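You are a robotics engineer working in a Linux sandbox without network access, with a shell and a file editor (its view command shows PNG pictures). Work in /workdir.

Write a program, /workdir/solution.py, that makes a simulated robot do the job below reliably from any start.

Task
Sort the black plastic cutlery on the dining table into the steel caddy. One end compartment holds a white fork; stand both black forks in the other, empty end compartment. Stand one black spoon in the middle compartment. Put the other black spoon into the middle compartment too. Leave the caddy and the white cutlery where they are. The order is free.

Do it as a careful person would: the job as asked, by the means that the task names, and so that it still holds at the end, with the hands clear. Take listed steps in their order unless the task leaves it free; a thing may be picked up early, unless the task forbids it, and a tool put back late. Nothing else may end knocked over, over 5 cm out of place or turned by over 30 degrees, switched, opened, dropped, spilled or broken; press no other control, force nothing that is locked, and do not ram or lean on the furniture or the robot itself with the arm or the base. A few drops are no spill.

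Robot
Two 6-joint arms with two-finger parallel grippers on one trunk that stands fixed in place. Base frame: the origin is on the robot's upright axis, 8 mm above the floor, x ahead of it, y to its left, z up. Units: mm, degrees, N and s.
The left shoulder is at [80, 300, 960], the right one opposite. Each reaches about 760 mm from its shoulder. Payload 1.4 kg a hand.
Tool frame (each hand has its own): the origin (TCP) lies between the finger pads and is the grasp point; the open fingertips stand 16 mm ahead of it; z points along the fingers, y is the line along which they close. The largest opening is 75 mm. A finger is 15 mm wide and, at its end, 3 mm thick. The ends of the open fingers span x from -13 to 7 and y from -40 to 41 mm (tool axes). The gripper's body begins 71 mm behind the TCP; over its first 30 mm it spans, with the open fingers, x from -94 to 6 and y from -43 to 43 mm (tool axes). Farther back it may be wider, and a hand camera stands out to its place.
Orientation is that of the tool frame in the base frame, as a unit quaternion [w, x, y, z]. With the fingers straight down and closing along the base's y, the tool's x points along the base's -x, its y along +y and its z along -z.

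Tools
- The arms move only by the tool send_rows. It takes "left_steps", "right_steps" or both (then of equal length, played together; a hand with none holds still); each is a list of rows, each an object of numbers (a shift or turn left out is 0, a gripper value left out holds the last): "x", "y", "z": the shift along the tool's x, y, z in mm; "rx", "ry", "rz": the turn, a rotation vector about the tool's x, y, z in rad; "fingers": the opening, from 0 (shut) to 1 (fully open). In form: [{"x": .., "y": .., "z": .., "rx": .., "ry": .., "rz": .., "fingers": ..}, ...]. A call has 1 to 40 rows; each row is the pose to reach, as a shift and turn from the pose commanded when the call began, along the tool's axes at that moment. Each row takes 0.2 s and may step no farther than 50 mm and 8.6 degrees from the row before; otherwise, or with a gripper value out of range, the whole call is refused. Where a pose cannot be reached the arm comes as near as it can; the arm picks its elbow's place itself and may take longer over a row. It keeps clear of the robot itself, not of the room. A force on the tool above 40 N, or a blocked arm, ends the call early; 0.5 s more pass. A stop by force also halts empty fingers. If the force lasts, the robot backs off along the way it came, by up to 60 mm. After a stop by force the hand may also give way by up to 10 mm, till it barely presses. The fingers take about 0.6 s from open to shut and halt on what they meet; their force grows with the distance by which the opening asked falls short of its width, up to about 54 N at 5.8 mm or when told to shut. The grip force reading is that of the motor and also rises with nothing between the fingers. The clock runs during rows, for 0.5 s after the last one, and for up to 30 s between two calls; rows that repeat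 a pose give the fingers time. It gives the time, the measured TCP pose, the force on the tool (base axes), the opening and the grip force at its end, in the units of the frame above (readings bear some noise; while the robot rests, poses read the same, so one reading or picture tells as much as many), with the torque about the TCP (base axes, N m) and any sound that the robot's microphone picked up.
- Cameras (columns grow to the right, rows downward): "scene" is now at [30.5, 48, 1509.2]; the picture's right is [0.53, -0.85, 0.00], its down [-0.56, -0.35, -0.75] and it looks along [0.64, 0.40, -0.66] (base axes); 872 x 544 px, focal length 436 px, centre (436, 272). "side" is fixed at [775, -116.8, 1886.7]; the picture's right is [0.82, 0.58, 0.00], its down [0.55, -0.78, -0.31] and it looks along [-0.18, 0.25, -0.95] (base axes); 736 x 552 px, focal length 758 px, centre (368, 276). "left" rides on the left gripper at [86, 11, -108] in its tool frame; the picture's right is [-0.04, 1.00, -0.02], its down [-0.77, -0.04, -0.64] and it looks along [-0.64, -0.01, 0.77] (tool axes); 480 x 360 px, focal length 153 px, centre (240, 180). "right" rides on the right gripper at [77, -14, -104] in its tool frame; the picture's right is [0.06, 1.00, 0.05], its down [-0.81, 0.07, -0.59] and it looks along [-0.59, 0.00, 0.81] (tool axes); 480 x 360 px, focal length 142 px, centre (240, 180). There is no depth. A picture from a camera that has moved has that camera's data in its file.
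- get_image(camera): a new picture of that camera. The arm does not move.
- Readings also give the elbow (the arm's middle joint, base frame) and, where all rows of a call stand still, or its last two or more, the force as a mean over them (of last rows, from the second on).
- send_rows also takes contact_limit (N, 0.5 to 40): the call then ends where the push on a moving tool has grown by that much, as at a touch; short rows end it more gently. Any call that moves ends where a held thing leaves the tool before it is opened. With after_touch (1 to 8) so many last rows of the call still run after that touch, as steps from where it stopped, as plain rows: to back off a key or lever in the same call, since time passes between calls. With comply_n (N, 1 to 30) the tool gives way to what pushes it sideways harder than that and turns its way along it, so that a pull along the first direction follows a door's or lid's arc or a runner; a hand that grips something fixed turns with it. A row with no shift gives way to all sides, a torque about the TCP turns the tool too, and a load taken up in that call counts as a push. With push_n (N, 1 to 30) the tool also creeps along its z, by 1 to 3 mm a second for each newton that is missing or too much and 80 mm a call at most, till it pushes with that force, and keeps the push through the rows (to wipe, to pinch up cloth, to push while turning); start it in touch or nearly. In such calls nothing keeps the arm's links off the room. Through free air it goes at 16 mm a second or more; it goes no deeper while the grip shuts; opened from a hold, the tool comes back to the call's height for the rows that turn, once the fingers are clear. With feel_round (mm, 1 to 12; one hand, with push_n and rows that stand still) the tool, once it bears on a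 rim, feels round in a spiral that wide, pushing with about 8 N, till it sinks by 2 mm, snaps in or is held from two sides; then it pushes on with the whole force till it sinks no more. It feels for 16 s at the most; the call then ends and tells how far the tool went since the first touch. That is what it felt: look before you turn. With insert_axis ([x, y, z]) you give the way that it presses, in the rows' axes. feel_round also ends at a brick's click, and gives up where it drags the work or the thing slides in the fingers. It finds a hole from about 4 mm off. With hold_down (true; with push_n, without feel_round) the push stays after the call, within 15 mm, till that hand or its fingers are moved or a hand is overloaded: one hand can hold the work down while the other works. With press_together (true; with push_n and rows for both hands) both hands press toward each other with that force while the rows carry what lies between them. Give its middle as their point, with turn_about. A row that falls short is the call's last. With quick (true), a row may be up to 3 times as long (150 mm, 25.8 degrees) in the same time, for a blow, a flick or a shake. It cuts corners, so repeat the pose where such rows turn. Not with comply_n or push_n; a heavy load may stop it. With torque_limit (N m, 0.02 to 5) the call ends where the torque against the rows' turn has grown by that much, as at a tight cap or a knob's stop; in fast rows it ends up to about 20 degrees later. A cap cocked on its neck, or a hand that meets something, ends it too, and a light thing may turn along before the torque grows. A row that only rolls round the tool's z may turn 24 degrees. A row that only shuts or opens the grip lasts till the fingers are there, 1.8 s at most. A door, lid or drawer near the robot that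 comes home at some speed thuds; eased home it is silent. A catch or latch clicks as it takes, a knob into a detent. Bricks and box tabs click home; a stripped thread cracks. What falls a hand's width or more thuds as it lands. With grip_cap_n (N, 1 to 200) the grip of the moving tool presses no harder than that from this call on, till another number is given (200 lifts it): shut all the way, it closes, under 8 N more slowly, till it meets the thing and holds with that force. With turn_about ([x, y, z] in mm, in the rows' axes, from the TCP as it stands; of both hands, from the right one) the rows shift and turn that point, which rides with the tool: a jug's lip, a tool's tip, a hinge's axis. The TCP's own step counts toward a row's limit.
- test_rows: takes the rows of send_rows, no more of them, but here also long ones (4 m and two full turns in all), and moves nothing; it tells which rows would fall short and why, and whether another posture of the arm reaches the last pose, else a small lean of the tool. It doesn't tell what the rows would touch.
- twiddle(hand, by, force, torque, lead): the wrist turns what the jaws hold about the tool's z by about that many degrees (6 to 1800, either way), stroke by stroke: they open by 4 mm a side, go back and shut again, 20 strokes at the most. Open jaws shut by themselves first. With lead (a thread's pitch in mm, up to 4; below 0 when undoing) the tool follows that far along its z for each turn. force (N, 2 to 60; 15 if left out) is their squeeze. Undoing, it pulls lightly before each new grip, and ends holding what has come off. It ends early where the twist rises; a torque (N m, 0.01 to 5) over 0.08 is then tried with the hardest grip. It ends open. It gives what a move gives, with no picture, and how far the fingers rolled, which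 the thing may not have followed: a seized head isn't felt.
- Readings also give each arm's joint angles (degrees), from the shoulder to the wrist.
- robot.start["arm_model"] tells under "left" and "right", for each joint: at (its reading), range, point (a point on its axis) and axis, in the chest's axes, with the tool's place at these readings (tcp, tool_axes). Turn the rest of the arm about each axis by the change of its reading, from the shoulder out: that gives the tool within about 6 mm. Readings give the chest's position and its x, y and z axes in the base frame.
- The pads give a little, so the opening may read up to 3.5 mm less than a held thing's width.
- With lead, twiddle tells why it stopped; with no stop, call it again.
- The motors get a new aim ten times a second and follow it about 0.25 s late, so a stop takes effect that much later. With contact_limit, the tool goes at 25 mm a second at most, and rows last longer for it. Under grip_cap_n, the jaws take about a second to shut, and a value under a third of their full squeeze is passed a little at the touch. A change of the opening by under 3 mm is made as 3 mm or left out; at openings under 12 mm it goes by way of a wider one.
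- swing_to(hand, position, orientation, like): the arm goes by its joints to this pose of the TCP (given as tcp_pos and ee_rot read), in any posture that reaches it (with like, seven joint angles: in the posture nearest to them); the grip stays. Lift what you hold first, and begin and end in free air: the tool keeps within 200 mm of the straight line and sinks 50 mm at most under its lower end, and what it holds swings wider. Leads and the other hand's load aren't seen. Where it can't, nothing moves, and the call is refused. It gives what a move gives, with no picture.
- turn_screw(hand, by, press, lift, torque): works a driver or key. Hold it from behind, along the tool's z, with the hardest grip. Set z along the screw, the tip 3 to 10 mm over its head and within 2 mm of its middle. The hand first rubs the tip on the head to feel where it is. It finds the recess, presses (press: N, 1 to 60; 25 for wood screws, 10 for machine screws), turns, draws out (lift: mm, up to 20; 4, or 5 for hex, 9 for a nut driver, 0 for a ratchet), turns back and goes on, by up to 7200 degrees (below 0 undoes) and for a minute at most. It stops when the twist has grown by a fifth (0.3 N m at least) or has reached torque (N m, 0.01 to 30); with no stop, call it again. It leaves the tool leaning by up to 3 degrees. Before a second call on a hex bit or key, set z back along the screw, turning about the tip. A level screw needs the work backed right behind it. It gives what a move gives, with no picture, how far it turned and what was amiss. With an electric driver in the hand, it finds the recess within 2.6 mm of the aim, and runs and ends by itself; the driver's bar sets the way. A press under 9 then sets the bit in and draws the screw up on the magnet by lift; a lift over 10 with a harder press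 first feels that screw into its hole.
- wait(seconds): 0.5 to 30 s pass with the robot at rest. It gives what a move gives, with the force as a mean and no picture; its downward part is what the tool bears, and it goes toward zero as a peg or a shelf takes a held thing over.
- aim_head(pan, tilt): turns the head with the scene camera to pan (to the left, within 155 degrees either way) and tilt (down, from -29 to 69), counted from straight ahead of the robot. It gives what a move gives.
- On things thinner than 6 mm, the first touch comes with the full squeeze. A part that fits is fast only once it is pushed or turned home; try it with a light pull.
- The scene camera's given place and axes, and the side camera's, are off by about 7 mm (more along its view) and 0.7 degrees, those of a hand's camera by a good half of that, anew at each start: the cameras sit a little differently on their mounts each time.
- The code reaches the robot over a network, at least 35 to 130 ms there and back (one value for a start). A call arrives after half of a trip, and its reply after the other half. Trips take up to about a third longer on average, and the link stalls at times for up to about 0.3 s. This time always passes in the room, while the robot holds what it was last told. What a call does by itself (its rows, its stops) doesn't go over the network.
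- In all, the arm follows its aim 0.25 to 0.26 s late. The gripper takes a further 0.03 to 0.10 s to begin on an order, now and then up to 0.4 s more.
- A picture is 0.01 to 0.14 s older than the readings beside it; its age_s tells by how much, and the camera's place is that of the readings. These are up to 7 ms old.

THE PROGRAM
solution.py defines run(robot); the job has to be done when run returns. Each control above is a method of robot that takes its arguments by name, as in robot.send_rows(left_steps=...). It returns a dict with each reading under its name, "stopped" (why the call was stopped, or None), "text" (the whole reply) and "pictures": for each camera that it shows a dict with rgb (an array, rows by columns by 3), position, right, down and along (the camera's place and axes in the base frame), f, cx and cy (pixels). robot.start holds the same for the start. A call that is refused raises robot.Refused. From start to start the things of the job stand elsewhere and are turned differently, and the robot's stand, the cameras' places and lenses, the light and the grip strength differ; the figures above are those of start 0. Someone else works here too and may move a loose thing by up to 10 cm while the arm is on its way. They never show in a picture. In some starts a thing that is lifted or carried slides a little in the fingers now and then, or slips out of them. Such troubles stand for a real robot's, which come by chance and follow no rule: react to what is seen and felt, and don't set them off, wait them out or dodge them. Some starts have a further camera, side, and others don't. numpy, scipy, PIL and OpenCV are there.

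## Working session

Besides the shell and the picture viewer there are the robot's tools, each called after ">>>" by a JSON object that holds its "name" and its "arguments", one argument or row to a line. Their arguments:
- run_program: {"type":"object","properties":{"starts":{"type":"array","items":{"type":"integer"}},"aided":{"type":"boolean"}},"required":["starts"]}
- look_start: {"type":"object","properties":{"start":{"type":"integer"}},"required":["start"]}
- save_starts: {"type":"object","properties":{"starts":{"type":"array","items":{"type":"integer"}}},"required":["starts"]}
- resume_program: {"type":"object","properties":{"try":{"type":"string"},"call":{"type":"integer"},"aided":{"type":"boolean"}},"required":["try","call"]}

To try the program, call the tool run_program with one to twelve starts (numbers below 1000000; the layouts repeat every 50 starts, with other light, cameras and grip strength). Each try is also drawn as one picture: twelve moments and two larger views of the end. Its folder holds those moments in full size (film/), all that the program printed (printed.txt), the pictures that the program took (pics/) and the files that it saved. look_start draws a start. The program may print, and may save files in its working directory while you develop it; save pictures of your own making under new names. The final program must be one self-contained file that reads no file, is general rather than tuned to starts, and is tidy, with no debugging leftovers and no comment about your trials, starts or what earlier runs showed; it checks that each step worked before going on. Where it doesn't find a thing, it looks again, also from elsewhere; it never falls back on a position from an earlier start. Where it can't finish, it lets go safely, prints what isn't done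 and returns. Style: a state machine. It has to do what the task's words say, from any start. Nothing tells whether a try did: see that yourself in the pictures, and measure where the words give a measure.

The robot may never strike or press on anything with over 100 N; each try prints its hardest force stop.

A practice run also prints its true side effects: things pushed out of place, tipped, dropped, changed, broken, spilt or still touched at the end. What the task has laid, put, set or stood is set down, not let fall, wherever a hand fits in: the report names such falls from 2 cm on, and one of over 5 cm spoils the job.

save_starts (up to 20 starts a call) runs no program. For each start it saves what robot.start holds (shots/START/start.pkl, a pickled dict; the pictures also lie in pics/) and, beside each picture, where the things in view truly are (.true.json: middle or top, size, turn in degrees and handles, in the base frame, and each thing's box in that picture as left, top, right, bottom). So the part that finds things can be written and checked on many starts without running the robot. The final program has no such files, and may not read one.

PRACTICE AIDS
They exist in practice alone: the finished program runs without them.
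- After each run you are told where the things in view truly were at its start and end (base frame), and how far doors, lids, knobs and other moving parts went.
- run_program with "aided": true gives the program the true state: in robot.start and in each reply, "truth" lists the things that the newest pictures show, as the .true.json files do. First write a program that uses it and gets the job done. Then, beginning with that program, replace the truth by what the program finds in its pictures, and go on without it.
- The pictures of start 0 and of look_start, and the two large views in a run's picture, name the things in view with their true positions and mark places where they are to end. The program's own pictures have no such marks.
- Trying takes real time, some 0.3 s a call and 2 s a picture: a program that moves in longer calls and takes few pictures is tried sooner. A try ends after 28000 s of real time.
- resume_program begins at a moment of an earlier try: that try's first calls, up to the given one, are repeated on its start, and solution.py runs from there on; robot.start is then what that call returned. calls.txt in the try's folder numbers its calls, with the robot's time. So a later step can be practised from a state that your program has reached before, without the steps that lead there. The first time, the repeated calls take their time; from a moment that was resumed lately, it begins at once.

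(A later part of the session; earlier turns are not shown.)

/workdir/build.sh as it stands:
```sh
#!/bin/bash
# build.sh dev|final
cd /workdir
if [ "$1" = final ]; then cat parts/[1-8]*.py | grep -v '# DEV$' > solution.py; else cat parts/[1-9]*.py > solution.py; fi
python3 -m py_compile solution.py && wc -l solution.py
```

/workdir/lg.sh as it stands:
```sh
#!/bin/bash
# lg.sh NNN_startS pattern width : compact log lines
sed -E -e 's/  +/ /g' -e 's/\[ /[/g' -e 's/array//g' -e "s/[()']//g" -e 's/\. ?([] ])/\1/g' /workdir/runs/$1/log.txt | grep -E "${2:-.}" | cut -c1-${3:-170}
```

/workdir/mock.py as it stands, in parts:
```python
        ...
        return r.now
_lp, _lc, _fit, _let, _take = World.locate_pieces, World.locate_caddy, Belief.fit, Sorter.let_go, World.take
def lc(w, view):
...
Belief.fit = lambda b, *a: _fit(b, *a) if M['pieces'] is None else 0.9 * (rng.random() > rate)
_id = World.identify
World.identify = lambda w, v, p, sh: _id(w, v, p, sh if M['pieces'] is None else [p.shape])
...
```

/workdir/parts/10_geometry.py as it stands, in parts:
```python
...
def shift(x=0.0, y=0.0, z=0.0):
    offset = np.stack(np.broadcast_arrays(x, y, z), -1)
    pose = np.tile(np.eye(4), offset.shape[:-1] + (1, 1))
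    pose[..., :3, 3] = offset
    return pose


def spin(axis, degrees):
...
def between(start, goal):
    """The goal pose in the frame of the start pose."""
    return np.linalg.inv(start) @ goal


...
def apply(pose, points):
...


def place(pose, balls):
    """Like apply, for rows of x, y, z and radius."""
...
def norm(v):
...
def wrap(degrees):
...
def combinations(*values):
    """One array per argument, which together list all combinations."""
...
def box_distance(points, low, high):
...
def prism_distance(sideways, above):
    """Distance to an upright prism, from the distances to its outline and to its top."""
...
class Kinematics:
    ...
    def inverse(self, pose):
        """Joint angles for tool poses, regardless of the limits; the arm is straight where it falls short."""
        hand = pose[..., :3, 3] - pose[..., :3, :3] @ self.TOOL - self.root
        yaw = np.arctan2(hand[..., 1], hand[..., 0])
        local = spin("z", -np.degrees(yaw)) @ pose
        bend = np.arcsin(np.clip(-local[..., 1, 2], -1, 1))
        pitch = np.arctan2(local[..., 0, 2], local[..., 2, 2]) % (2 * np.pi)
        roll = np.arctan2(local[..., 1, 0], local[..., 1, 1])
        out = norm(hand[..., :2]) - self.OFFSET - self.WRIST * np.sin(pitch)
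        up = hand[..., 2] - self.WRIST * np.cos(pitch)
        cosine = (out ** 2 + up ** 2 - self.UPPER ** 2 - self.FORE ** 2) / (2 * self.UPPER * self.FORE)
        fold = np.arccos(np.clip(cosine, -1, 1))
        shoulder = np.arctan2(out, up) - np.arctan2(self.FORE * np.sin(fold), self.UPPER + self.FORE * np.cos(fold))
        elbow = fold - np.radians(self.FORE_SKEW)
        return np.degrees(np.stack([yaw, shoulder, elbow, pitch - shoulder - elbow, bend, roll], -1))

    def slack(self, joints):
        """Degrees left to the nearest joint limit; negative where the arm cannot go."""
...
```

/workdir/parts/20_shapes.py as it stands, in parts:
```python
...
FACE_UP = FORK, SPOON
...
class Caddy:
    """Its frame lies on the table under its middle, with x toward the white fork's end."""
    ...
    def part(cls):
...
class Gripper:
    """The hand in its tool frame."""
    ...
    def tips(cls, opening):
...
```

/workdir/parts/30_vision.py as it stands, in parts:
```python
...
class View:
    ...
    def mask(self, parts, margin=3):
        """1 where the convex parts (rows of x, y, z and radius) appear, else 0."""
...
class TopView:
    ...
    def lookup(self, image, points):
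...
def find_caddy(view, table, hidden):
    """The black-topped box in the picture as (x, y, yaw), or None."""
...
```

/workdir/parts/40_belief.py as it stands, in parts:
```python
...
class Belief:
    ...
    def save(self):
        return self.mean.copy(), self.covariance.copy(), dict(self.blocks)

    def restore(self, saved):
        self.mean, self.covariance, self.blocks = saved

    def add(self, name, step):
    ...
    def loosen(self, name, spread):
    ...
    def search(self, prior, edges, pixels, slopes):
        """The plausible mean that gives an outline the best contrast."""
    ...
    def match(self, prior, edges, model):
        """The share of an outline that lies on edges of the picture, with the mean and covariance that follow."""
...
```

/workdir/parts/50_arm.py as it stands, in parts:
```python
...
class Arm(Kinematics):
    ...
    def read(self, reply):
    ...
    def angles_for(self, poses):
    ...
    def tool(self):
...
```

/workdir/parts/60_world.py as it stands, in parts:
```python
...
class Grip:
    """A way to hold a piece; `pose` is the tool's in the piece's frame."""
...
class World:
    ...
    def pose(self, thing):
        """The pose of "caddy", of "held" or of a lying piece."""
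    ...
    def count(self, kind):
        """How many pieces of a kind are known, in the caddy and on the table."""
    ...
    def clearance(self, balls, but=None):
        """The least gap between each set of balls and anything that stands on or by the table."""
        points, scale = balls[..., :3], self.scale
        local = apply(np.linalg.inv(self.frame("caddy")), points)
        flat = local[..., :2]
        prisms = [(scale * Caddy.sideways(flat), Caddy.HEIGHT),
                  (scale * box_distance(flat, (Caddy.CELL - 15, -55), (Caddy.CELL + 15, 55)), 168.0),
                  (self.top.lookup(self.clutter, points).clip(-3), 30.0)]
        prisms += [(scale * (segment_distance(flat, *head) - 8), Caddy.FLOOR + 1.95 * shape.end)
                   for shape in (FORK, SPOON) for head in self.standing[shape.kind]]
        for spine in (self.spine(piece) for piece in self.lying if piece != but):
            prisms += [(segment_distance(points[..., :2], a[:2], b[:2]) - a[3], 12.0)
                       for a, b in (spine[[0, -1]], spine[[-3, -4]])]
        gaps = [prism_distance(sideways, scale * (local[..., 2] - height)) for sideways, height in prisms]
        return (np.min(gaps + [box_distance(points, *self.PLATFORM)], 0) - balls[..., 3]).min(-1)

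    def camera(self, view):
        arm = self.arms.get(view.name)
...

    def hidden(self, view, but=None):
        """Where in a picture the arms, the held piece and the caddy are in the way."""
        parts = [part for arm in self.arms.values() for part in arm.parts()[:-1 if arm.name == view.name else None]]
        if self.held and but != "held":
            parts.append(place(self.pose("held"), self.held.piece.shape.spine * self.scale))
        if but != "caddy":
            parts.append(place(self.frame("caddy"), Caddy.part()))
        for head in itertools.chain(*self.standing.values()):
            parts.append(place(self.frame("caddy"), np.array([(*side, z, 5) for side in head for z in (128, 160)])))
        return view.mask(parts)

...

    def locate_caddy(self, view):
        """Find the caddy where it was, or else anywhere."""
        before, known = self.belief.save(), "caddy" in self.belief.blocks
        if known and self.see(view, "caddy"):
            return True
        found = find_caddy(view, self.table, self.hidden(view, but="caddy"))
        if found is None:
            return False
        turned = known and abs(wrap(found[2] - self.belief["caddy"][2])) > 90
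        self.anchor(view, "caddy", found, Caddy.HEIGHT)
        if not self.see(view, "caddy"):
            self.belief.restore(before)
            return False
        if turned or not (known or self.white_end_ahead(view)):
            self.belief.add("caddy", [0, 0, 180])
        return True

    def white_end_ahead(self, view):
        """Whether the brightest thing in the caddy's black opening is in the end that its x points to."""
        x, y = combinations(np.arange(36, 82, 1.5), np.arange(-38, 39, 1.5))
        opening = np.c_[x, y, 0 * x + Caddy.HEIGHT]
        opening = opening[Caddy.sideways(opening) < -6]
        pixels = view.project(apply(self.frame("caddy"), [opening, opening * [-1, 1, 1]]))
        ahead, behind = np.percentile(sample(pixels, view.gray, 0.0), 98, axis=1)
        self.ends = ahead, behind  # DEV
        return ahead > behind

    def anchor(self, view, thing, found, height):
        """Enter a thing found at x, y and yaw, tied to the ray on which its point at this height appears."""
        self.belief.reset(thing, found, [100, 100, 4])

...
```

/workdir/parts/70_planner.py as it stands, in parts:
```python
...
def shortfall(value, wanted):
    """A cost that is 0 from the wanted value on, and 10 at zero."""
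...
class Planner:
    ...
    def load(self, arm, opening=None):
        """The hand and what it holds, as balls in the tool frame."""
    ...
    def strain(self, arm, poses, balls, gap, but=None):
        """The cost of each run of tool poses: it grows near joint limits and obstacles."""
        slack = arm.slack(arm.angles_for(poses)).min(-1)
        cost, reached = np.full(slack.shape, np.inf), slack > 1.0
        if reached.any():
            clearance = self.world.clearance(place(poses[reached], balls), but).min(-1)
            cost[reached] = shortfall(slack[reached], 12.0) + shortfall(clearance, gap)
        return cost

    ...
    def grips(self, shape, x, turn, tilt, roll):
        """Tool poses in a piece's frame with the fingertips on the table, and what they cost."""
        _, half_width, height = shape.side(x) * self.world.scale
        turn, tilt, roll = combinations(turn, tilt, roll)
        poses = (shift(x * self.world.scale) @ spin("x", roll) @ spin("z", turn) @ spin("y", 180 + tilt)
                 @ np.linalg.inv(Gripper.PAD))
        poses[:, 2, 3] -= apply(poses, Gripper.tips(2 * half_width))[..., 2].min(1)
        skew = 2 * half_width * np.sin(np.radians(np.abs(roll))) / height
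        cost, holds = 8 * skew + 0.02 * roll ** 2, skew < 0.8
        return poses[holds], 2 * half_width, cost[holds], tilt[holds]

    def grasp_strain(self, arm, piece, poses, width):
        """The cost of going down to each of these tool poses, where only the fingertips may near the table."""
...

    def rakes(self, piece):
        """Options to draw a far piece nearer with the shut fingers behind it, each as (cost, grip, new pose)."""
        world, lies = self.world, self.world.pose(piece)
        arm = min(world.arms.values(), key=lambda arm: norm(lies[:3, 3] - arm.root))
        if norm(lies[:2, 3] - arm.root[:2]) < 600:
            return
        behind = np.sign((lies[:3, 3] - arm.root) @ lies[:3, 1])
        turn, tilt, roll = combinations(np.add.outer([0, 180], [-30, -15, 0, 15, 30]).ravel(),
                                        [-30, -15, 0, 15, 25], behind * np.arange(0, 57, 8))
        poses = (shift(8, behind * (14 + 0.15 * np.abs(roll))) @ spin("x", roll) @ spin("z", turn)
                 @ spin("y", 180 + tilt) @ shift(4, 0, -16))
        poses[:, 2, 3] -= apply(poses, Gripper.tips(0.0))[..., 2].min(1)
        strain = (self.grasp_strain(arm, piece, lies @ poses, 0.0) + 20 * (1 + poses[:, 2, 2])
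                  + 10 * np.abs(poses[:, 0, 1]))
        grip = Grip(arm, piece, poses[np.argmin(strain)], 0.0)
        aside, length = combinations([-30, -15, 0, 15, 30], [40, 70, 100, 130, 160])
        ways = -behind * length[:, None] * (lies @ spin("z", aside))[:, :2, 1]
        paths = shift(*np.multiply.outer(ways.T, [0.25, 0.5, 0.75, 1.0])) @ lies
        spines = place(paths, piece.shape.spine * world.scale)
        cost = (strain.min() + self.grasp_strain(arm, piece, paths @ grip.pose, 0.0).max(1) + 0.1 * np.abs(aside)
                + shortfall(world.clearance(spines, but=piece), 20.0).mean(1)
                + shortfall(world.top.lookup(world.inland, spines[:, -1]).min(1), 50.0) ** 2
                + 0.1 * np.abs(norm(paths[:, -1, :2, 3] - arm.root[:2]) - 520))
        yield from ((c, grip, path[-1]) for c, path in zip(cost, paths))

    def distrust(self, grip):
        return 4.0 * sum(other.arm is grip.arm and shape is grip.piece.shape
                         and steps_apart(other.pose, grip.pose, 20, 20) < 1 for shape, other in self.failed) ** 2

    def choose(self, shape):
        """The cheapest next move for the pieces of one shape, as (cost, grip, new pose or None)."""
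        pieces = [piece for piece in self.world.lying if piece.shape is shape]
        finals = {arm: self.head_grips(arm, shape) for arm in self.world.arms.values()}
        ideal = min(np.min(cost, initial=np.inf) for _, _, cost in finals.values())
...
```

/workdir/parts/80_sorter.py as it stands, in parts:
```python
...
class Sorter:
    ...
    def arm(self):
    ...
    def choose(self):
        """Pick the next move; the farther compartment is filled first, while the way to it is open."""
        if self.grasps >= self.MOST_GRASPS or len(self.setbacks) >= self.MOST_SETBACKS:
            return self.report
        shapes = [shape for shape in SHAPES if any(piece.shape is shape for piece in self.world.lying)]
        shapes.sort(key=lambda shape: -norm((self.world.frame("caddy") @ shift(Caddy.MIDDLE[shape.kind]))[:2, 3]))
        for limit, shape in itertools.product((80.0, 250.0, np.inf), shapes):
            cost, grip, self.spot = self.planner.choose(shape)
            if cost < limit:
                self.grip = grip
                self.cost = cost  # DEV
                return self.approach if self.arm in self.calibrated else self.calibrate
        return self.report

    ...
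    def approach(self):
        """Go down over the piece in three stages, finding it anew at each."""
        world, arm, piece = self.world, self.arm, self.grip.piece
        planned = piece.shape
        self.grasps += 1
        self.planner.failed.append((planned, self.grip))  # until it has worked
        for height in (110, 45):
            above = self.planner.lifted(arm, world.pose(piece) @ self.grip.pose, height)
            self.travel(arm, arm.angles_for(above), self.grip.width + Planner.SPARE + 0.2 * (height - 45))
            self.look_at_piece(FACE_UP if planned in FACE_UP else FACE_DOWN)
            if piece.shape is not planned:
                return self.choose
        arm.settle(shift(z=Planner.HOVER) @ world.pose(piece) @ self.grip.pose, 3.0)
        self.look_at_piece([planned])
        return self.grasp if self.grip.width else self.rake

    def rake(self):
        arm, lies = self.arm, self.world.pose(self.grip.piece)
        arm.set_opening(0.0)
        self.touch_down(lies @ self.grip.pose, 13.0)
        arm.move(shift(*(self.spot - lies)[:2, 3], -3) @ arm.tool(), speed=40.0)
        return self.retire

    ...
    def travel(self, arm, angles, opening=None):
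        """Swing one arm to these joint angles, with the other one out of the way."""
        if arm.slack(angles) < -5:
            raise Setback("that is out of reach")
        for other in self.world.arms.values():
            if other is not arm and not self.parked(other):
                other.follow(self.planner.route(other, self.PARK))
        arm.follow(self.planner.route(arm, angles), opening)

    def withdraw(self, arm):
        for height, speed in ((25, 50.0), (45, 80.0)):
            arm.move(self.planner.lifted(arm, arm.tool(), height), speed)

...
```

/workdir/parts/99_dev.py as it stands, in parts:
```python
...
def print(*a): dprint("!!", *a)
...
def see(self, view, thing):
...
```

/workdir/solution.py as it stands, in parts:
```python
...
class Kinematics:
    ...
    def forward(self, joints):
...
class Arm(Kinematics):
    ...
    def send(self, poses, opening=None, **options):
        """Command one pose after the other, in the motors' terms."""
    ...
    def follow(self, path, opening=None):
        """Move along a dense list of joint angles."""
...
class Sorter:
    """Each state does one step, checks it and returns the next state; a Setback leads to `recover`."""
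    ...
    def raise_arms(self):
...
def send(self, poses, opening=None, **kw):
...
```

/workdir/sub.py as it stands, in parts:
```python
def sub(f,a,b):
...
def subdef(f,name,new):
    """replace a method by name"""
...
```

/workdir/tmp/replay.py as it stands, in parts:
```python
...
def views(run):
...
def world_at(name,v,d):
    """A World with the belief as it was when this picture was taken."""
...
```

```bash
cd /workdir && python3 - <<'E'
from sub import *
sub(G,'''the arm is straight where it falls short."""''','''the arm is stretched where it falls short."""''')
sub(G,"fold = np.arccos(np.clip(cosine, -1, 1))","fold = np.arccos(np.clip(cosine, -1, np.cos(np.radians(9))))")
sub(B,"""        self.mean, self.covariance, self.blocks = saved
""","""        self.mean, self.covariance, self.blocks = (part.copy() for part in saved)
""")
sub(B,"self.covariance.copy(), dict(self.blocks)","self.covariance.copy(), self.blocks.copy()")
subdef(W,'identify','''
    def rewind(self, view, saved):
        self.belief.restore(saved)
        view.pose = self.camera(view)

    def identify(self, view, piece, shapes):
        """Give a piece on the table the shape that fits best; returns how well it does."""
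        before, trials = self.belief.save(), []
        for piece.shape in shapes:
            self.rewind(view, before)
            share = self.see(view, piece) or 0.0
            others = self.count(piece.shape.kind) - (piece in self.lying)
            expected = 0.05 * (others < 2) + 0.06 * (piece.shape in FACE_UP)
            trials.append((share + expected, share, piece.shape, self.belief.save()))
        _, share, piece.shape, after = max(trials, key=lambda trial: trial[0])
        self.rewind(view, after)
        return share
''')
subdef(W,'locate_caddy','''
    def locate_caddy(self, view):
        """Find the caddy where it was, or pushed aside, or else anywhere."""
        if "caddy" not in self.belief.blocks:
            return self.discover_caddy(view)
        before = self.belief.save()
        share = self.see(view, "caddy") or 0.0
        if share < 0.8:
            in_place = self.belief.save()
            self.rewind(view, before)
            self.belief.loosen("caddy", [20, 20, 6])
            if (self.see(view, "caddy") or 0.0) > max(share + 0.12, 0.65):
                return True
            self.rewind(view, in_place)
        return share > 0 or self.discover_caddy(view)

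    def discover_caddy(self, view):
        before, known = self.belief.save(), "caddy" in self.belief.blocks
        found = find_caddy(view, self.table, view.mask(self.arm_parts(view)))
        if found is None:
            return False
        turned = known and abs(wrap(found[2] - self.belief["caddy"][2])) > 90
        self.anchor(view, "caddy", np.add(found, [0, 0, 180 * turned]), Caddy.HEIGHT)
        if (self.see(view, "caddy") or 0.0) < 0.6:
            self.rewind(view, before)
            return False
        if not known and not self.white_end_ahead(view):
            self.belief.add("caddy", [0, 0, 180])
        return True
''')
sub(W,'''    def hidden(self, view, but=None):
        """Where in a picture the arms, the held piece and the caddy are in the way."""
        parts = [part for arm in self.arms.values() for part in arm.parts()[:-1 if arm.name == view.name else None]]
''','''    def arm_parts(self, view):
        return [part for arm in self.arms.values() for part in arm.parts()[:-1 if arm.name == view.name else None]]

    def hidden(self, view, but=None):
        """Where in a picture the arms, the held piece and the caddy are in the way."""
        parts = self.arm_parts(view)
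''')
sub(W,'''        gaps = [prism_distance(sideways, scale * (local[..., 2] - height)) for sideways, height in prisms]
        return (np.min(gaps + [box_distance(points, *self.PLATFORM)], 0) - balls[..., 3]).min(-1)
''','''        gaps = [prism_distance(sideways, scale * (local[..., 2] - height)) for sideways, height in prisms]
        platform, caddy, *loose = (np.array([box_distance(points, *self.PLATFORM), *gaps]) - balls[..., 3]).min(-1)
        return np.min([platform, caddy, *np.maximum(loose, np.divide(loose, 3))], 0)  # loose things are drawn too big
''')
sub(P,"cost[reached] = shortfall(slack[reached], 12.0) + shortfall(clearance, gap)",
      "cost[reached] = shortfall(slack[reached], 12.0) + shortfall(clearance, gap) + shortfall(clearance + 3, 1.5)")
sub(P,"skew < 0.8","skew < 0.6")
sub(S,"if arm.slack(angles) < -5:","if arm.slack(angles) < -2:")
sub(S,"""            if piece.shape is not planned:
""","""            if piece.shape is not planned or arm.slack(arm.angles_for(world.pose(piece) @ self.grip.pose)) < -1:
""")
sub(S,"""    def withdraw(self, arm):
""","""    def withdraw(self, arm):
        arm.trim = np.zeros(6)
""")
E
cat > tmp/t_moved.py <<'E'
import sys; sys.path[:0]=['.','tmp']
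from replay import *
rng=np.random.default_rng(0); R={}
for run in sys.argv[1:]:
    V=[x for x in views(run)]
    log=open(f'runs/{run}/log.txt').read()
    V=[x for x in V if re.search(rf' {x[0]} \w+ caddy: ok',log) and 'caddy' in x[2]['blocks']]
    for n,v,d in V[-5:]:
        for dist in (0,8,15,30,50,90):
            w=world_at(run,v,d); c=w.belief['caddy'].copy(); a=rng.uniform(0,6.3)
            w.belief.add('caddy',[dist*np.cos(a),dist*np.sin(a),rng.normal()*dist/8])
            ok=w.locate_caddy(v); e=w.belief['caddy']-c; e[2]=wrap(e[2])
            R.setdefault((v.name=='scene',dist),[]).append('-' if not ok else '.' if norm(e)<7 else str(int(norm(e))))
for k in sorted(R): print(k,' '.join(R[k]))
E
python3 tmp/t_moved.py 030_start5 030_start15 030_start25 030_start51 030_start66 030_start74
```

```text
(False, 0) . . . . . . . .
(False, 8) . . . 7 . 7 . 7
(False, 15) 11 13 . . . 14 13 .
(False, 30) 25 . . . . . . .
(False, 50) . . . . - . . -
(False, 90) - - . - - - - -
(True, 0) . . . . . . . . . . . . . . . . . . . . . .
(True, 8) . . . . . . . . - . . . . . . . . . . . . .
(True, 15) . . . . . . . . . . . . . . . . . . . . . .
(True, 30) . . . . . . . . . . . . . . . . . . . . . .
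(True, 50) . . . . . . . . - . . . . . . . - . . . . .
(True, 90) . . . . . . . . - 8 - . . . . . . . - . . .
```

```bash
cd /workdir && python3 - <<'E'
from sub import *
subdef(P,'rakes','''
    def rakes(self, piece):
        """Options to draw a piece nearer with the shut fingers, set either behind its neck or on its near end."""
        world, shape = self.world, piece.shape
        roots = {arm: between(world.pose(piece), shift(*arm.root))[:2, 3] for arm in world.arms.values()}
        toll = 35 * (min(map(norm, roots.values())) < 600)
        for arm, (x, y) in roots.items():
            end = world.scale * (shape.head - 8 if x > 0 else 14 - shape.end)
            for site, behind in ((shift(8) @ spin("z", 180 * (y > 0)), True),
                                 (shift(end) @ spin("z", np.copysign(90, x)), False)):
                yield from ((cost + toll, *rest) for cost, *rest in self.strokes(arm, piece, site, behind))

    def strokes(self, arm, piece, site, behind):
        """Ways to draw a piece against the y of a site in its frame, each as (cost, grip, new pose)."""
        world, lies = self.world, self.world.pose(piece)
        turn, tilt, roll = combinations(np.add.outer([0, 180], [-30, -15, 0, 15, 30]).ravel(),
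                                        [-30, -15, 0, 15, 25], np.arange(0, 57, 8))
        poses = (site @ shift(y=behind * (14 + 0.15 * roll)) @ spin("x", roll) @ spin("z", turn)
                 @ spin("y", 180 + tilt) @ shift(4 if behind else -1, 0, -16))
        poses[:, 2, 3] -= apply(poses, Gripper.tips(0.0))[..., 2].min(1)
        strain = (self.grasp_strain(arm, piece, lies @ poses, 0.0) + 20 * (1 + poses[:, 2, 2])
                  + 10 * np.abs(np.sin(np.radians(turn))) + (0 if behind else 8 + 0.4 * np.abs(tilt)))
        grip = Grip(arm, piece, poses[np.argmin(strain)], 0.0)
        aside, length = combinations([-30, -15, 0, 15, 30], [40, 70, 100, 130, 160])
        ways = -length[:, None] * (lies @ site @ spin("z", aside))[:, :2, 1]
        paths = shift(*np.multiply.outer(ways.T, [0.25, 0.5, 0.75, 1.0])) @ lies
        spines = place(paths, piece.shape.spine * world.scale)
        cost = (strain.min() + self.grasp_strain(arm, piece, paths @ grip.pose, 0.0).max(1) + 0.1 * np.abs(aside)
                + shortfall(world.clearance(spines, but=piece), 20.0).mean(1)
                + shortfall(world.top.lookup(world.inland, spines[:, -1]).min(1), 50.0) ** 2
                + 0.1 * np.abs(norm(paths[:, -1, :2, 3] - arm.root[:2]) - 520))
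        yield from ((c, grip, path[-1]) for c, path in zip(cost, paths))
''')
sub(S,"itertools.product((80.0, 250.0, np.inf), shapes)","itertools.product((80.0, 300.0), shapes)")
sub(S,"[:2, 3], -3) @ arm.tool(), speed=40.0)","[:2, 3], -6) @ arm.tool(), speed=40.0)")
E
bash build.sh dev && python3 preset.py 030_start20 204
```

```text
1632 solution.py
```

>>> {"name": "resume_program", "arguments": {
  "try": "030_start20",
  "call": 203,
  "aided": true
}}

```text
start 20: the program ran to its end; ended at 520 s after 104 calls; force stops 0; side effects: none; picture: runs/031_start20/film.png
truly, at the start (base frame, mm): plastic fork middle [664.0, 27.0, 811.0], turned -173.0 degrees; left caddy compartment top [744.0, 145.0, 815.0], turned -14.0 degrees; plastic fork middle [530.0, 109.0, 811.0], turned -178.0 degrees; plastic spoon middle [732.0, 320.0, 811.0], turned 168.0 degrees; middle caddy compartment top [805.0, 130.0, 815.0], turned -14.0 degrees; plastic spoon middle [483.0, 275.0, 811.0], turned -83.0 degrees; plastic fork middle [794.0, -183.0, 811.0], turned 94.0 degrees; cutlery caddy middle [805.0, 130.0, 871.0], turned -14.0 degrees; plastic fork middle [811.0, -156.0, 809.0], turned 97.0 degrees
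truly, at the end (base frame, mm): plastic fork middle [724.0, 173.0, 902.0], turned 163.0 degrees; left caddy compartment top [744.0, 145.0, 815.0], turned -14.0 degrees; plastic fork middle [714.0, 128.0, 902.0], turned -159.0 degrees; plastic spoon middle [790.0, 158.0, 897.0], turned 139.0 degrees; middle caddy compartment top [805.0, 130.0, 815.0], turned -14.0 degrees; plastic spoon middle [776.0, 112.0, 898.0], turned -152.0 degrees
```

```bash
cd /workdir && bash lg.sh 031_start20 '' 175 | grep -vE 'out of sight|scene (fork|spoon)v?[1-3]|scene (forkv|spoon)|fingers|left spoon' | grep -E 'cost|!!|== (rake|grasp|lift)|scene fork0| l n[2-9] .*off|l n[1-9][0-9] .*off' | head -60
```

```text
 3 scene fork0: ok n74 0.94 sur 0 [711.7 28.5 -173.1] z 813.5 s 1.071 ERR [-7.3 -3.5 8.9] -0.1 0.0
 cost 47.6 right fork [711.7 28.5 -173.1] pad [48.5 3 8.1] z [-64.3 0 -76.6] x 0 spot [583.7, -67.5], -173 q [28 70.4 41.6 29.3 13.3 106.7] cpu 0.9
 cost 49.1 left fork [725.3 30 -173.2] pad [48.7 -2.9 9.5] z [-64.3 -0 -76.6] x 0 spot [578.2, 92.9], -173 q [-25.7 72.6 38.2 33.4 -20.3 -101.3] cpu 0.9
 cost 48.9 left fork [724.9 29.5 -173.4] pad [48.7 -2.9 9.5] z [-64.3 -0 -76.6] x 0 spot [578 , 92.9], -173 q [-26.4 70.7 41.5 33.2 -20.8 -99.6] cpu 0.8
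 17 l n3 tool [671 30.1 27] lag [2.1 6.3 1.8] 0.9 w 18.0 off [-0 4.7 -6.3] 0.5 
 18 l n2 tool [672.6 29.6 25.7] lag [4.3 7 6.5] 1.3 w 18.0 off [1.5 4.3 -1.3] 0.6 
 19 l n2 tool [673 27.3 26] lag [5.4 6.8 7.8] 1.3 w 18.0 off [1.9 2 -0.2] 0.3 
== rake t=385.3
 22 l n2 tool [674 26.4 21.5] lag [8 5 9.8] 1.9 w 0.1 off [2.5 0.7 -0.1] 0.5 
 23 l n2 tool [674.4 26.4 21.5] lag [6.8 6.6 -1.4] 1.3 w 0.1 off [3 0.7 3.4] 0.8 
 24 l n2 tool [674.4 26.1 20.2] lag [12.3 3.7 20.6] 3.4 w 0.1 off [3 0.5 5.6] 1.1 
 25 l n2 tool [675.7 27 19.5] lag [12.1 6.3 20.2] 3.4 w 0.0 off [4.3 1.4 8.4] 1.3 
 26 l n2 tool [677 24.7 19.5] lag [16.4 4 28.6] 4.3 w 0.0 off [5.6 -0.9 11.9] 1.6 
 27 l n21 tool [537.7 88.8 18.1] lag [13.9 3.1 5.9] 3.1 w 0.0 off [8.1 1.4 4.6] 1.6 
 28 l n4 tool [537.8 92.3 39.8] lag [-2.6 6.5 -11.4] 0.5 w 0.1 off [0.1 3.5 -3.3] 0.6 
 29 l n4 tool [540 92.4 83.2] lag [-0.2 5.3 -12.1] 1.0 w 0.1 off [2.2 0.1 -1.6] 0.4 
 31 scene fork0: ok n72 0.92 sur 0 [622.7 99.1 -155.9] z 797.9 s 1.088 ERR [5.7 0.1 -6.6] 0.1 0.0
 cost 20.4 left fork [622.7 99.1 -155.9] pad [5.4 0 11.7] z [-57.4 0 -81.9] x 1 spot [553.5, 101.9], 90 q [-25.3 67.7 39.2 49.3 -26.3 -41.8] cpu 0.9
 36 l n3 tool [614.3 99.2 32.4] lag [3.3 5.4 3.8] 1.0 w 27.4 off [1.6 4 -2.8] 0.7 
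 37 l n2 tool [613.7 97.6 29.6] lag [3.8 5.9 4.8] 1.1 w 27.4 off [0.9 2.3 -2.7] 0.4 
== grasp t=421.3
 39 l n2 tool [613.5 97.4 24.9] lag [3.6 6.4 5.8] 1.0 w 27.4 off [0.4 2.5 -0.4] 0.2 
 40 l n2 tool [612.4 96.4 20.3] lag [3.3 5.5 3.4] 0.8 w 27.4 off [-0.7 1.5 -1.5] 0.2 
 41 l n2 tool [614 96.1 17.5] lag [2.8 5.6 5.2] 1.0 w 27.3 off [0.9 1.1 -0.3] 0.4 
 42 l n2 tool [613.9 95.9 17.7] lag [4 5.6 8.9] 1.3 w 27.3 off [0.8 0.9 3.4] 0.4 
 43 l n2 tool [614.1 96.4 17] lag [5.1 5.9 15.5] 1.6 w 27.1 off [1 1.4 6.2] 0.3 
 44 l n2 tool [614 96.4 17.1] lag [7 5.8 23.3] 2.2 w 27.1 off [0.9 1.4 9.8] 0.5 
== lift t=430.8
 47 l n4 tool [608.9 101.2 38.3] lag [0.6 4 -9.5] 0.4 w 8.2 tip [-114.5 -16.5 26.5] off [-0.2 2.6 -3.4] 0.4 
 48 l n4 tool [600.1 106.7 79.5] lag [0.7 5.7 -12.5] 1.0 w 8.2 tip [-124.3 -13.4 67.8] off [1.8 1.7 -3.8] 0.1 
 51 l n3 tool [553.5 118.8 31.7] lag [4.5 6.5 5.2] 1.5 w 8.2 tip [-226.5 -170.3 16] off [0 5.2 -3.5] 1.1 
 52 l n2 tool [554.9 117.1 30.4] lag [2.4 7.7 -8.1] 1.0 w 8.2 tip [-224.6 -171.8 16.3] off [1.4 3.6 -1.3] 0.3 
 53 l n2 tool [553.4 115.9 25.1] lag [1.5 7.9 -9.3] 0.9 w 8.2 tip [-225.5 -173.3 11] off [-0 2.3 -1.8] 0.1 
 54 l n2 tool [554.8 116.2 23] lag [6.1 7.9 6.2] 1.5 w 8.2 tip [-224 -172.6 9.2] off [1.3 2.7 0.4] 0.4 
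 55 l n2 tool [555.4 113.5 21.7] lag [7.6 6.4 8.8] 1.9 w 8.2 tip [-222.9 -175.2 8.8] off [1.9 -0 2.6] 0.8 
 56 l n2 tool [555 112.4 20.8] lag [7.8 4.2 12.7] 2.1 w 8.2 tip [-222.4 -176.3 8.2] off [1.5 -1.1 5.2] 0.9 
 57 l n2 tool [555.6 111.1 18.8] lag [8.2 1.5 16.6] 2.7 w 8.2 tip [-222.2 -177.7 7.2] off [2.1 -2.4 6.7] 1.5 
 58 l n2 tool [555.6 111.3 18.5] lag [10 1.2 22.4] 3.4 w 8.2 tip [-222.1 -177.5 7] off [2.1 -2.2 9.9] 1.5 
 60 l n5 tool [559 114.5 39] lag [-2.2 4 -13.8] 1.1 w 19.2 off [0.4 3.2 -4.8] 0.2 
 61 l n4 tool [558.4 115.8 78.2] lag [-1.7 2.9 -13.7] 1.3 w 19.2 off [-0.6 1.3 -5.7] 0.6 
 63 scene fork0: ok n74 0.91 sur 0 [552.2 103.4 89.8] z 799.1 s 1.085 ERR [4.2 2.4 -5.4] -0.2 0.0
 cost 1.4 left fork [552.2 103.4 89.8] pad [52.6 0 8.4] z [-17.4 0 -98.5] x -1 spot None q [-8.8 59.3 54.9 65.7 9.8 -96.8] cpu 0.5
 68 l n3 tool [555.8 159.5 33.5] lag [6.6 8 8] 1.4 w 44.2 off [1.9 6.4 -1.1] 0.4 
 69 l n2 tool [552.7 156.7 29.2] lag [0.6 8.4 -8.5] 0.8 w 44.2 off [-1.2 3.5 -4.3] 0.4 
 70 l n2 tool [554.8 154.8 29.6] lag [2.6 7.7 3.1] 1.1 w 44.2 off [0.9 1.6 0.4] 0.4 
== grasp t=475.7
 72 l n2 tool [554.8 155.6 24.3] lag [5.3 7.8 3.9] 1.3 w 44.2 off [0.9 2.5 -1.8] 0.4 
 73 l n2 tool [553.5 153.9 21.1] lag [1.6 8.6 -8.2] 0.8 w 44.2 off [-0.4 0.8 -0.7] 0.1 
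 74 l n2 tool [554.7 154 19.4] lag [3.4 7.2 4.8] 0.8 w 44.2 off [0.8 0.9 1.1] 0.2 
 75 l n2 tool [554.7 154 19.8] lag [5.3 7.6 8.2] 1.3 w 44.2 off [0.8 0.9 5] 0.3 
 76 l n2 tool [554.4 154.2 19.2] lag [6.6 7.5 16.5] 1.9 w 44.2 off [0.6 1.1 7.9] 0.7 
 77 l n2 tool [554.8 154 18.9] lag [5.4 8.4 20.9] 1.8 w 44.2 off [1 0.9 11.1] 0.8 
== lift t=485.4
 80 l n4 tool [553.1 157.2 37.7] lag [-2.9 4.3 -13.2] 1.0 w 25.6 tip [-225.9 -172 24.8] off [0.1 3.7 -4.7] 0.2 
 81 l n4 tool [552.6 161 78.2] lag [-0.8 4.1 -11.4] 1.4 w 25.6 tip [-226 -168.3 66.9] off [-0.5 3.8 -4.6] 0.7 
 cost 0.0 seat [-2.9 5.2] head 1 q [-9.4 45.3 47.5 4 4.1 -0.3] [-9.3 48.1 81.8 -33.3 4.3 -0.3]
 88 l n2 tool [734.4 180.6 316.7] lag [-1.3 -0.1 4.3] 1.1 w 25.6 tip [-66.5 24.8 177.1] off [1.3 2.1 -3.4] 0.4 
 89 l n3 tool [732.3 180 278.8] lag [1.9 1.6 -14] 1.5 w 25.6 tip [-70.1 23.7 138.8] off [-0.8 1.5 -5.7] 0.8 
 cost 0.0 seat [-2.9 5.2] head 1 q [-9.4 47.5 40 13.3 3.9 0.4] [-9.3 47 80.1 -26.4 4 0.4]
 90 l n5 tool [732.3 180.8 252.4] lag [0.6 2.3 -5] 0.9 w 25.6 tip [-67.7 24.1 112.9] off [-0.8 2.3 4.7] 0.4 
```

```bash
cd /workdir && cat > tmp/t_off.py <<'E'
import re,glob,sys,numpy as np
np.set_printoptions(precision=1,suppress=True)
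for f in sorted(sum((glob.glob(f'runs/{g}_*/log.txt') for g in sys.argv[1:]),[])):
    seg={'l':[[]],'r':[[]]}; st=''; prev={}
    for l in open(f):
        if l.startswith('=='): st=l.split()[1]
        m=re.match(r'\s+(\d+) (\w) n(\d+) tool \[(.*?)\] lag \[(.*?)\]',l)
        if not m: continue
        if 'stopped' in l: seg[m[2]].append([]); continue
        if st=='approach' and 'off' not in l: seg[m[2]][-1].append(np.array(m[5].split(),float))
    print(f[5:-8],*[(h,[(len(s),np.mean(s,0).round(1).tolist()) for s in v if s]) for h,v in seg.items() if any(v)])
E
python3 tmp/t_off.py 021 028 030
```

```text
021_start10
021_start11 ('l', [(8, [1.3, -0.9, 3.7])]) ('r', [(10, [1.4, -0.1, 3.3])])
021_start12 ('l', [(6, [2.0, -0.9, 2.8])]) ('r', [(7, [0.9, -0.5, 3.7])])
021_start14 ('l', [(15, [1.1, -0.3, 2.9])]) ('r', [(3, [-0.4, -0.3, 3.3])])
021_start20 ('l', [(19, [0.6, 0.5, 5.5]), (3, [0.2, -2.2, 4.1]), (26, [1.3, 1.9, 7.5])]) ('r', [(13, [5.2, 4.7, -4.6])])
021_start5 ('l', [(28, [-0.1, 1.0, 5.3])])
021_start8 ('l', [(14, [1.9, 0.0, 5.4])]) ('r', [(9, [1.1, -0.8, 3.5])])
021_start9 ('l', [(9, [-0.3, -0.6, 3.9])]) ('r', [(9, [1.8, 0.3, 3.0])])
028_start10 ('l', [(12, [0.5, -1.2, 3.8])]) ('r', [(3, [-0.6, 1.7, 5.6])])
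028_start15 ('l', [(7, [0.3, -0.0, 1.2]), (12, [1.0, -0.4, 8.4])]) ('r', [(6, [-7.2, 3.0, -5.5])])
028_start17 ('l', [(9, [0.7, -1.5, 4.6])]) ('r', [(6, [-0.9, -0.6, 2.0])])
028_start18 ('l', [(23, [0.9, 0.0, 6.4])])
028_start19 ('l', [(6, [2.0, 0.7, 3.4])]) ('r', [(9, [1.9, 1.6, 4.4])])
028_start21 ('l', [(9, [1.5, 0.6, 4.4])]) ('r', [(11, [1.4, -1.3, 3.4])])
028_start22 ('l', [(8, [0.1, 0.6, 3.3])]) ('r', [(7, [1.9, -0.0, 1.8])])
028_start23 ('l', [(12, [0.6, -0.6, 4.4])]) ('r', [(3, [0.9, 3.2, 3.3])])
028_start25 ('l', [(6, [2.1, 0.1, 5.1]), (2, [0.2, -6.8, -1.2])]) ('r', [(7, [-10.2, 8.4, -2.4])])
028_start27 ('l', [(16, [1.0, -0.8, 3.0])]) ('r', [(13, [0.6, 0.2, 4.3])])
028_start28 ('l', [(9, [1.3, -2.8, 11.9]), (4, [0.6, -3.0, 3.6])]) ('r', [(9, [-2.4, 6.5, 1.7])])
028_start29 ('l', [(29, [-0.0, 0.6, 3.1])]) ('r', [(4, [2.2, 0.6, 2.4])])
030_start15 ('l', [(8, [0.8, -0.1, 3.6])]) ('r', [(4, [-0.1, 1.3, 0.1])])
030_start20 ('l', [(16, [0.7, 0.1, 5.0]), (6, [1.1, -0.3, 6.6]), (6, [0.2, -0.1, 5.5]), (4, [1.4, 1.3, 5.8])])
030_start25 ('l', [(6, [1.6, 0.8, 4.3])]) ('r', [(6, [0.5, 1.2, 3.4])])
030_start27 ('l', [(10, [0.5, -1.0, 3.9])]) ('r', [(4, [2.0, -0.8, 4.6])])
030_start29 ('l', [(14, [0.2, 0.9, 4.5])]) ('r', [(2, [2.6, -0.6, 1.6])])
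030_start5 ('l', [(12, [0.1, -0.7, 4.5]), (6, [0.9, 0.5, 5.5])]) ('r', [(2, [-7.0, 1.4, -7.0])])
030_start50 ('l', [(10, [0.0, 0.3, 3.9]), (6, [1.0, 1.0, 6.8])])
030_start51 ('l', [(14, [1.3, -0.7, 3.6])])
030_start53 ('r', [(12, [0.4, -0.3, 5.8]), (4, [-0.6, 0.7, 4.5])])
030_start63 ('r', [(18, [-0.3, -0.8, 4.7])])
030_start66 ('r', [(16, [1.3, 0.2, 5.3])])
030_start74 ('l', [(6, [-0.5, -0.9, 4.2]), (6, [0.0, -0.6, 4.1])])
```

```bash
cd /workdir && grep -rhoE ".{0,200}(out of reach|commanded pose).{0,200}" runs/*/log.txt runs/*/printed.txt runs/*/calls.txt | sed -E 's/[0-9.]+/N/g' | sed -E 's/.*(stopped|text|\{)/\1/' | sort | uniq -c | sort -rn | head -20; python3 - <<'E'
import pickle,glob,re,collections
C=collections.Counter()
for f in glob.glob('runs/0[23]*/fit/*.pkl'):
    try: t=pickle.load(open(f,'rb'))['read']['text']
    except Exception: continue
    for l in t.split('\n'):
        C[re.sub(r'-?[0-9.]+','N',l)[:300]]+=1
for k,v in C.most_common(): print(v,k)
E
```

```text
     20 stopped in row N (left hand): the held thing left the tool; the commanded pose is now the measured one
     20 stopped in row N (left hand)': 'the held thing left the tool; the commanded pose is now the measured one'}
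      5 {'right hand out of reach, approached as far as the arm can': "row N (row N: the arm can't take that pose from this posture; short by N mm and N degrees)"}
      4 {'left hand out of reach, approached as far as the arm can': "row N (row N: the arm can't take that pose from this posture; short by N mm and N degrees)"}
      2 {'right hand out of reach, approached as far as the arm can': "row N (row N: the arm would meet the robot's body; short by N mm and N degrees)"}
      1 {'left hand out of reach, approached as far as the arm can': "row N (row N: the arm would meet the robot's body; short by N mm and N degrees)"}
      1 stopped in row N (right hand): the held thing left the tool; the commanded pose is now the measured one
      1 stopped in row N (right hand)': 'the held thing left the tool; the commanded pose is now the measured one'}
2132 time_s: N
2132 left_tcp_pos: [N, N, N]
2132 left_ee_rot: [N, N, N, N]
2132 left_ft_force: [N, N, N]
2132 left_ft_torque: [N, N, N]
2132 left_width: N
2132 left_grip_force: N
2132 left_joint angles: [N, N, N, N, N, N, N]
2132 left_elbow: [N, N, N]
2132 right_tcp_pos: [N, N, N]
2132 right_ee_rot: [N, N, N, N]
2132 right_ft_force: [N, N, N]
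2132 right_ft_torque: [N, N, N]
2132 right_width: N
2132 right_grip_force: N
2132 right_joint angles: [N, N, N, N, N, N, N]
2132 right_elbow: [N, N, N]
2132 chest position: [N, N, N]
2132 chest axes: [[N, N, N], [N, N, N], [N, N, N]]
2132 head pan, tilt: [N, N]
1369 left joints allow a turn about the tool's z of: [N, N]
670 right joints allow a turn about the tool's z of: [N, N]
1 left hand out of reach, approached as far as the arm can: row N (row N: the arm would meet the robot's body; short by N mm and N degrees)
```

```bash
cd /workdir && grep -H "out of reach," runs/*/log.txt | sed -E 's/  +/ /g; s/out of reach, approached as far as the arm can//' | cut -c6-290; grep -rh "out of reach" runs/00*/printed.txt | head -5 | cut -c1-400
```

```text
010_start4/log.txt: 10 r n21 tool [276.6 129.3 74.6] lag [-0.1 3.7 13.5] 1.5 w 51.1 {'right hand ': "row 21 (row 21: the arm would meet the robot's body; short by 10.0 mm and 1.0 degrees)"}
013_start4/log.txt: 10 r n21 tool [279. 129.2 80.8] lag [ 1.8 4.8 19.4] 2.2 w 51.1 {'right hand ': "row 21 (row 21: the arm would meet the robot's body; short by 13.0 mm and 2.0 degrees)"}
025_start20/log.txt: 1 l n18 tool [187.3 385.6 801.1] lag [0. 0. 0.] 0.0 w 46.0 {'left hand ': "row 8 (row 8: the arm can't take that pose from this posture; short by 8.0 mm and 1.0 degrees)"}
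025_start20/log.txt: 2 l n27 tool [153.9 341.5 857.8] lag [0. 0. 0.] 0.0 w 46.0 {'left hand ': "row 21 (row 21: the arm can't take that pose from this posture; short by 30.0 mm and 4.0 degrees)"}
025_start20/log.txt: 4 r n17 tool [ 201.7 -304. 807.7] lag [0. 0. 0.] 0.0 w 75.0 {'right hand ': "row 5 (row 5: the arm can't take that pose from this posture; short by 5.0 mm and 1.0 degrees)"}
025_start20/log.txt: 5 l n18 tool [184.6 298.8 807.8] lag [0. 0. 0.] 0.0 w 46.0 {'left hand ': "row 13 (row 13: the arm can't take that pose from this posture; short by 16.0 mm and 1.0 degrees)"}
025_start20/log.txt: 7 r n22 tool [ 187.1 -294.5 815.8] lag [0. 0. 0.] 0.0 w 75.0 {'right hand ': "row 18 (row 18: the arm can't take that pose from this posture; short by 31.0 mm and 3.0 degrees)"}
025_start20/log.txt: 8 l n17 tool [185.6 300.8 811.9] lag [0. 0. 0.] 0.0 w 46.0 {'left hand ': "row 12 (row 12: the arm can't take that pose from this posture; short by 5.0 mm and 0.0 degrees)"}
025_start20/log.txt: 10 r n23 tool [ 184.2 -297.6 819.8] lag [0. 0. 0.] 0.0 w 75.0 {'right hand ': "row 18 (row 18: the arm can't take that pose from this posture; short by 11.0 mm and 1.0 degrees)"}
025_start20/log.txt: 12 r n23 tool [ 185.6 -299.3 814.5] lag [0. 0. 0.] 0.0 w 75.0 {'right hand ': "row 18 (row 18: the arm can't take that pose from this posture; short by 12.0 mm and 1.0 degrees)"}
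028_start28/log.txt: 92 l n20 tool [ 276.3 -109.2 102.6] lag [ 2.1 -12.2 41.3] 5.0 w 41.4 {'left hand ': "row 19 (row 19: the arm would meet the robot's body; short by 5.0 mm and 1.0 degrees)"}
030_start15/log.txt: 156 r n2 tool [684.5 47.2 155. ] lag [0. 0. 0.] 0.0 w 35.0 tip [-70.2 -15.7 21. ] {'right hand ': "row 1 (row 1: the arm can't take that pose from this posture; short by 0.0 mm and 3.0 degrees)"}
```

```bash
cd /workdir && bash lg.sh 028_start28 '^ (8[89]|9[0-9]|10[0-9]|11[0-9]) l ' 150 | head -24; bash lg.sh 030_start15 '' 200 | grep -B12 -A8 '^ 156 r' | grep -E 'cost| r n|=='
```

```text
 88 l n24 tool [354.9 302 794.7] lag [4.4 0.6 -1.2] 0.7 w 42.9 
 90 l n30 tool [274.3 -98.4 134.1] lag [-0.2 -1 7.4] 1.2 w 54.0 
 92 l n20 tool [276.3 -109.2 102.6] lag [2.1 -12.2 41.3] 5.0 w 41.4 {left hand out of reach, approached as far as the arm can: "row 19 row 19: the arm
 94 l n4 tool [275.4 -102 33] lag [3.5 -17.7 38.4] 5.2 w 41.4 
 96 l n1 tool [274.7 -96.6 23.8] lag [2.6 -17.6 32.9] 4.6 w 41.4 
 97 l n1 tool [275.6 -95.9 20] lag [2.6 -16.3 32.8] 4.3 w 41.4 
 98 l n1 tool [276 -98.3 18.7] lag [3.1 -17.6 35.2] 4.6 w 41.4 
 99 l n1 tool [276.5 -98.1 18.5] lag [4.3 -19 38.4] 5.0 w 41.4 
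 100 l n1 tool [276.2 -97.9 18.5] lag [5.3 -20.1 41.7] 5.2 w 41.4 
 101 l n2 tool [275 -96.1 17.1] lag [4.1 -18.6 41.3] 4.9 w 23.6 
 102 l n2 tool [275.1 -96.5 17.1] lag [4.3 -19 41.3] 5.1 w 23.2 
 103 l n3 tool [278.6 -108.3 52.9] lag [3.9 -12 30.1] 4.0 w 23.2 tip [-234 -10.1 33.9] 
 104 l n3 tool [278 -106.3 76.6] lag [3.1 -10.9 28.7] 4.1 w 23.9 tip [-235.3 -8.5 57.5] 
 105 l n3 tool [278.2 -105.9 79.7] lag [0 0 0] 0.0 w 2.7 tip [-235.4 -8.1 60.1] {stopped: stopped in row 1 left hand: the held thing left the tool; th
 106 l n2 tool [278.4 -106.9 78.9] lag [0.2 -1.1 -0.7] 0.3 w 33.1 tip [-235 -9 59.2] 
 107 l n1 tool [278.2 -106.7 83.3] lag [-0.1 0.3 -1.6] 0.3 w 33.1 
 108 l n3 tool [277.5 -102.8 98.6] lag [-1.2 3.4 -11.5] 1.4 w 33.1 
 109 l n3 tool [276.8 -103.6 145] lag [-1.6 -0.4 -10.1] 1.1 w 33.1 
 110 l n30 tool [351.2 297.6 793.6] lag [0.9 -2.9 -2.1] 0.6 w 33.1 
 147 r n2 tool [672.4 46.8 297.9] lag [4.4 1 -13.9] 1.4 w 24.6 tip [-64.6 -21.4 167.7] off [1.4 0.4 -5.6] 0.8 
 148 r n3 tool [677.7 47.3 270.9] lag [-0.4 1.9 12] 1.0 w 24.6 tip [-62.8 -18.8 139.8] off [1.9 1.2 0.4] 0.3 
 cost 2.0 seat [-3 -5.2] head -1 q [39.4 55.8 47.2 -19.9 43.6 0.5] [38.1 66 53.5 -23.4 41.7 9]
== lower t=250.2
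 149 r n6 tool [680.2 47.1 235.1] lag [-1.7 1.6 10.1] 0.7 w 24.6 tip [-65.2 -20.4 102.6] off [-0.4 1.3 -1.3] 0.4 
 150 r n5 tool [677.4 46.5 204.2] lag [-3 1.7 12] 0.8 w 24.6 tip [-73 -19.7 70.7] off [-1.8 0.7 1.1] 0.2 
 151 r n5 tool [677.2 47.7 168.7] lag [-2.7 3.2 7.6] 0.5 w 24.6 tip [-78.2 -20.2 34.2] off [-0.9 1.8 -4.6] 0.6 
 152 r n3 tool [681.1 46.3 157] lag [-3.1 2.5 5.9] 0.5 w 24.6 tip [-75.3 -19.7 22.5] off [0.5 0.6 2.1] 0.4 
 153 r n3 tool [684.8 46.6 152.9] lag [-0.4 2.9 12.6] 1.8 w 24.1 tip [-71.1 -16.7 18.6] off [2.8 1 7.1] 1.7 
 154 r n2 tool [683.9 47.3 152.9] lag [3 3.1 7.9] 2.3 w 24.1 tip [-71.9 -16.8 18.6] off [1.9 1.7 7.2] 1.5 
 155 r n2 tool [684.6 46.5 153.2] lag [3.4 3.8 11.1] 2.7 w 24.1 tip [-71.1 -17.4 18.9] off [2.6 0.9 7.4] 1.6 
== release t=259.8
 156 r n2 tool [684.5 47.2 155] lag [0 0 0] 0.0 w 35.0 tip [-70.2 -15.7 21] {right hand out of reach, approached as far as the arm can: "row 1 row 1: the arm cant take that pose from this posture; sho
 157 r n6 tool [675.2 38.1 173] lag [-4.7 -2.7 -20.5] 0.4 w 35.0 off [-7.3 -6.8 -16.9] 1.2 
 158 r n5 tool [638.9 34.5 166.3] lag [-2.4 -4.3 -23.3] 1.6 w 35.0 off [-6.5 -5.3 -24.6] 2.5 
== retire t=265.0
 160 r n4 tool [634.1 28.2 168.9] lag [-3.2 -4.5 -29.1] 1.2 w 35.0 off [-4.8 -6.3 -22.3] 1.9 
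 161 r n4 tool [627.4 20.6 195.7] lag [-3.8 -5.4 -29.1] 1.4 w 35.0 off [-6.8 -7.6 -18.3] 1.9 
 162 r n24 tool [342.9 -305.3 731] lag [-1.2 -4.4 -11.6] 0.3 w 35.0 
== survey t=273.4
```

```bash
cd /workdir && cat parts/[1-8]*.py | grep -v '# DEV$' > solution.py && cat >> solution.py <<'E'


def run(robot):
    np.set_printoptions(precision=1, suppress=True, linewidth=200)
    s = Sorter(robot); s.raise_arms(); a = s.world.arms['left']
    q = np.array([10., 35, 50, 20, 10, 5]); P = a.forward(q)
    def err(): return np.r_[a.reading[:3, 3] - P[:3, 3], a.angles - q]
    def loop(tag):
        E = []
        for sg in (1, -1):
            a.send(a.forward(np.array([q + sg * 2, q + sg * 3, q + sg * 3, q + sg * 2, q + sg * 1, q + sg * .5, q, q]))); E.append(err())
        print(tag, np.mean(E, 0), 'half', np.diff(E, axis=0)[0] / 2)
    def swing(q, like=True):
        p = a.forward(q); k = a.sign
        kw = dict(like=[k * q[0], q[1], 0, q[2], q[3], k * q[4] + 90, k * q[5]]) if like else {}
        r = robot.swing_to(hand='left', position=p[:3, 3].tolist(), orientation=np.roll(Rotation.from_matrix(p[:3, :3]).as_quat(), 1).tolist(), **kw)
        a.read(r); a.command = p; print(r['time_s'], 'swing', a.angles - q, [k for k in r if k not in robot.start], r['text'][-150:].split('\n')[-1])
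    a.follow(np.linspace(a.angles, q, 30)); print(err()); loop('base'); loop('base')
    swing(q - 8); swing(q); loop('from above')
    swing(q + 5); swing(q); loop('from below')
    swing(a.angles, False); loop('own')
    swing(a.angles, False); swing(a.angles, False); loop('own')
E
```

```text
(no output)
```

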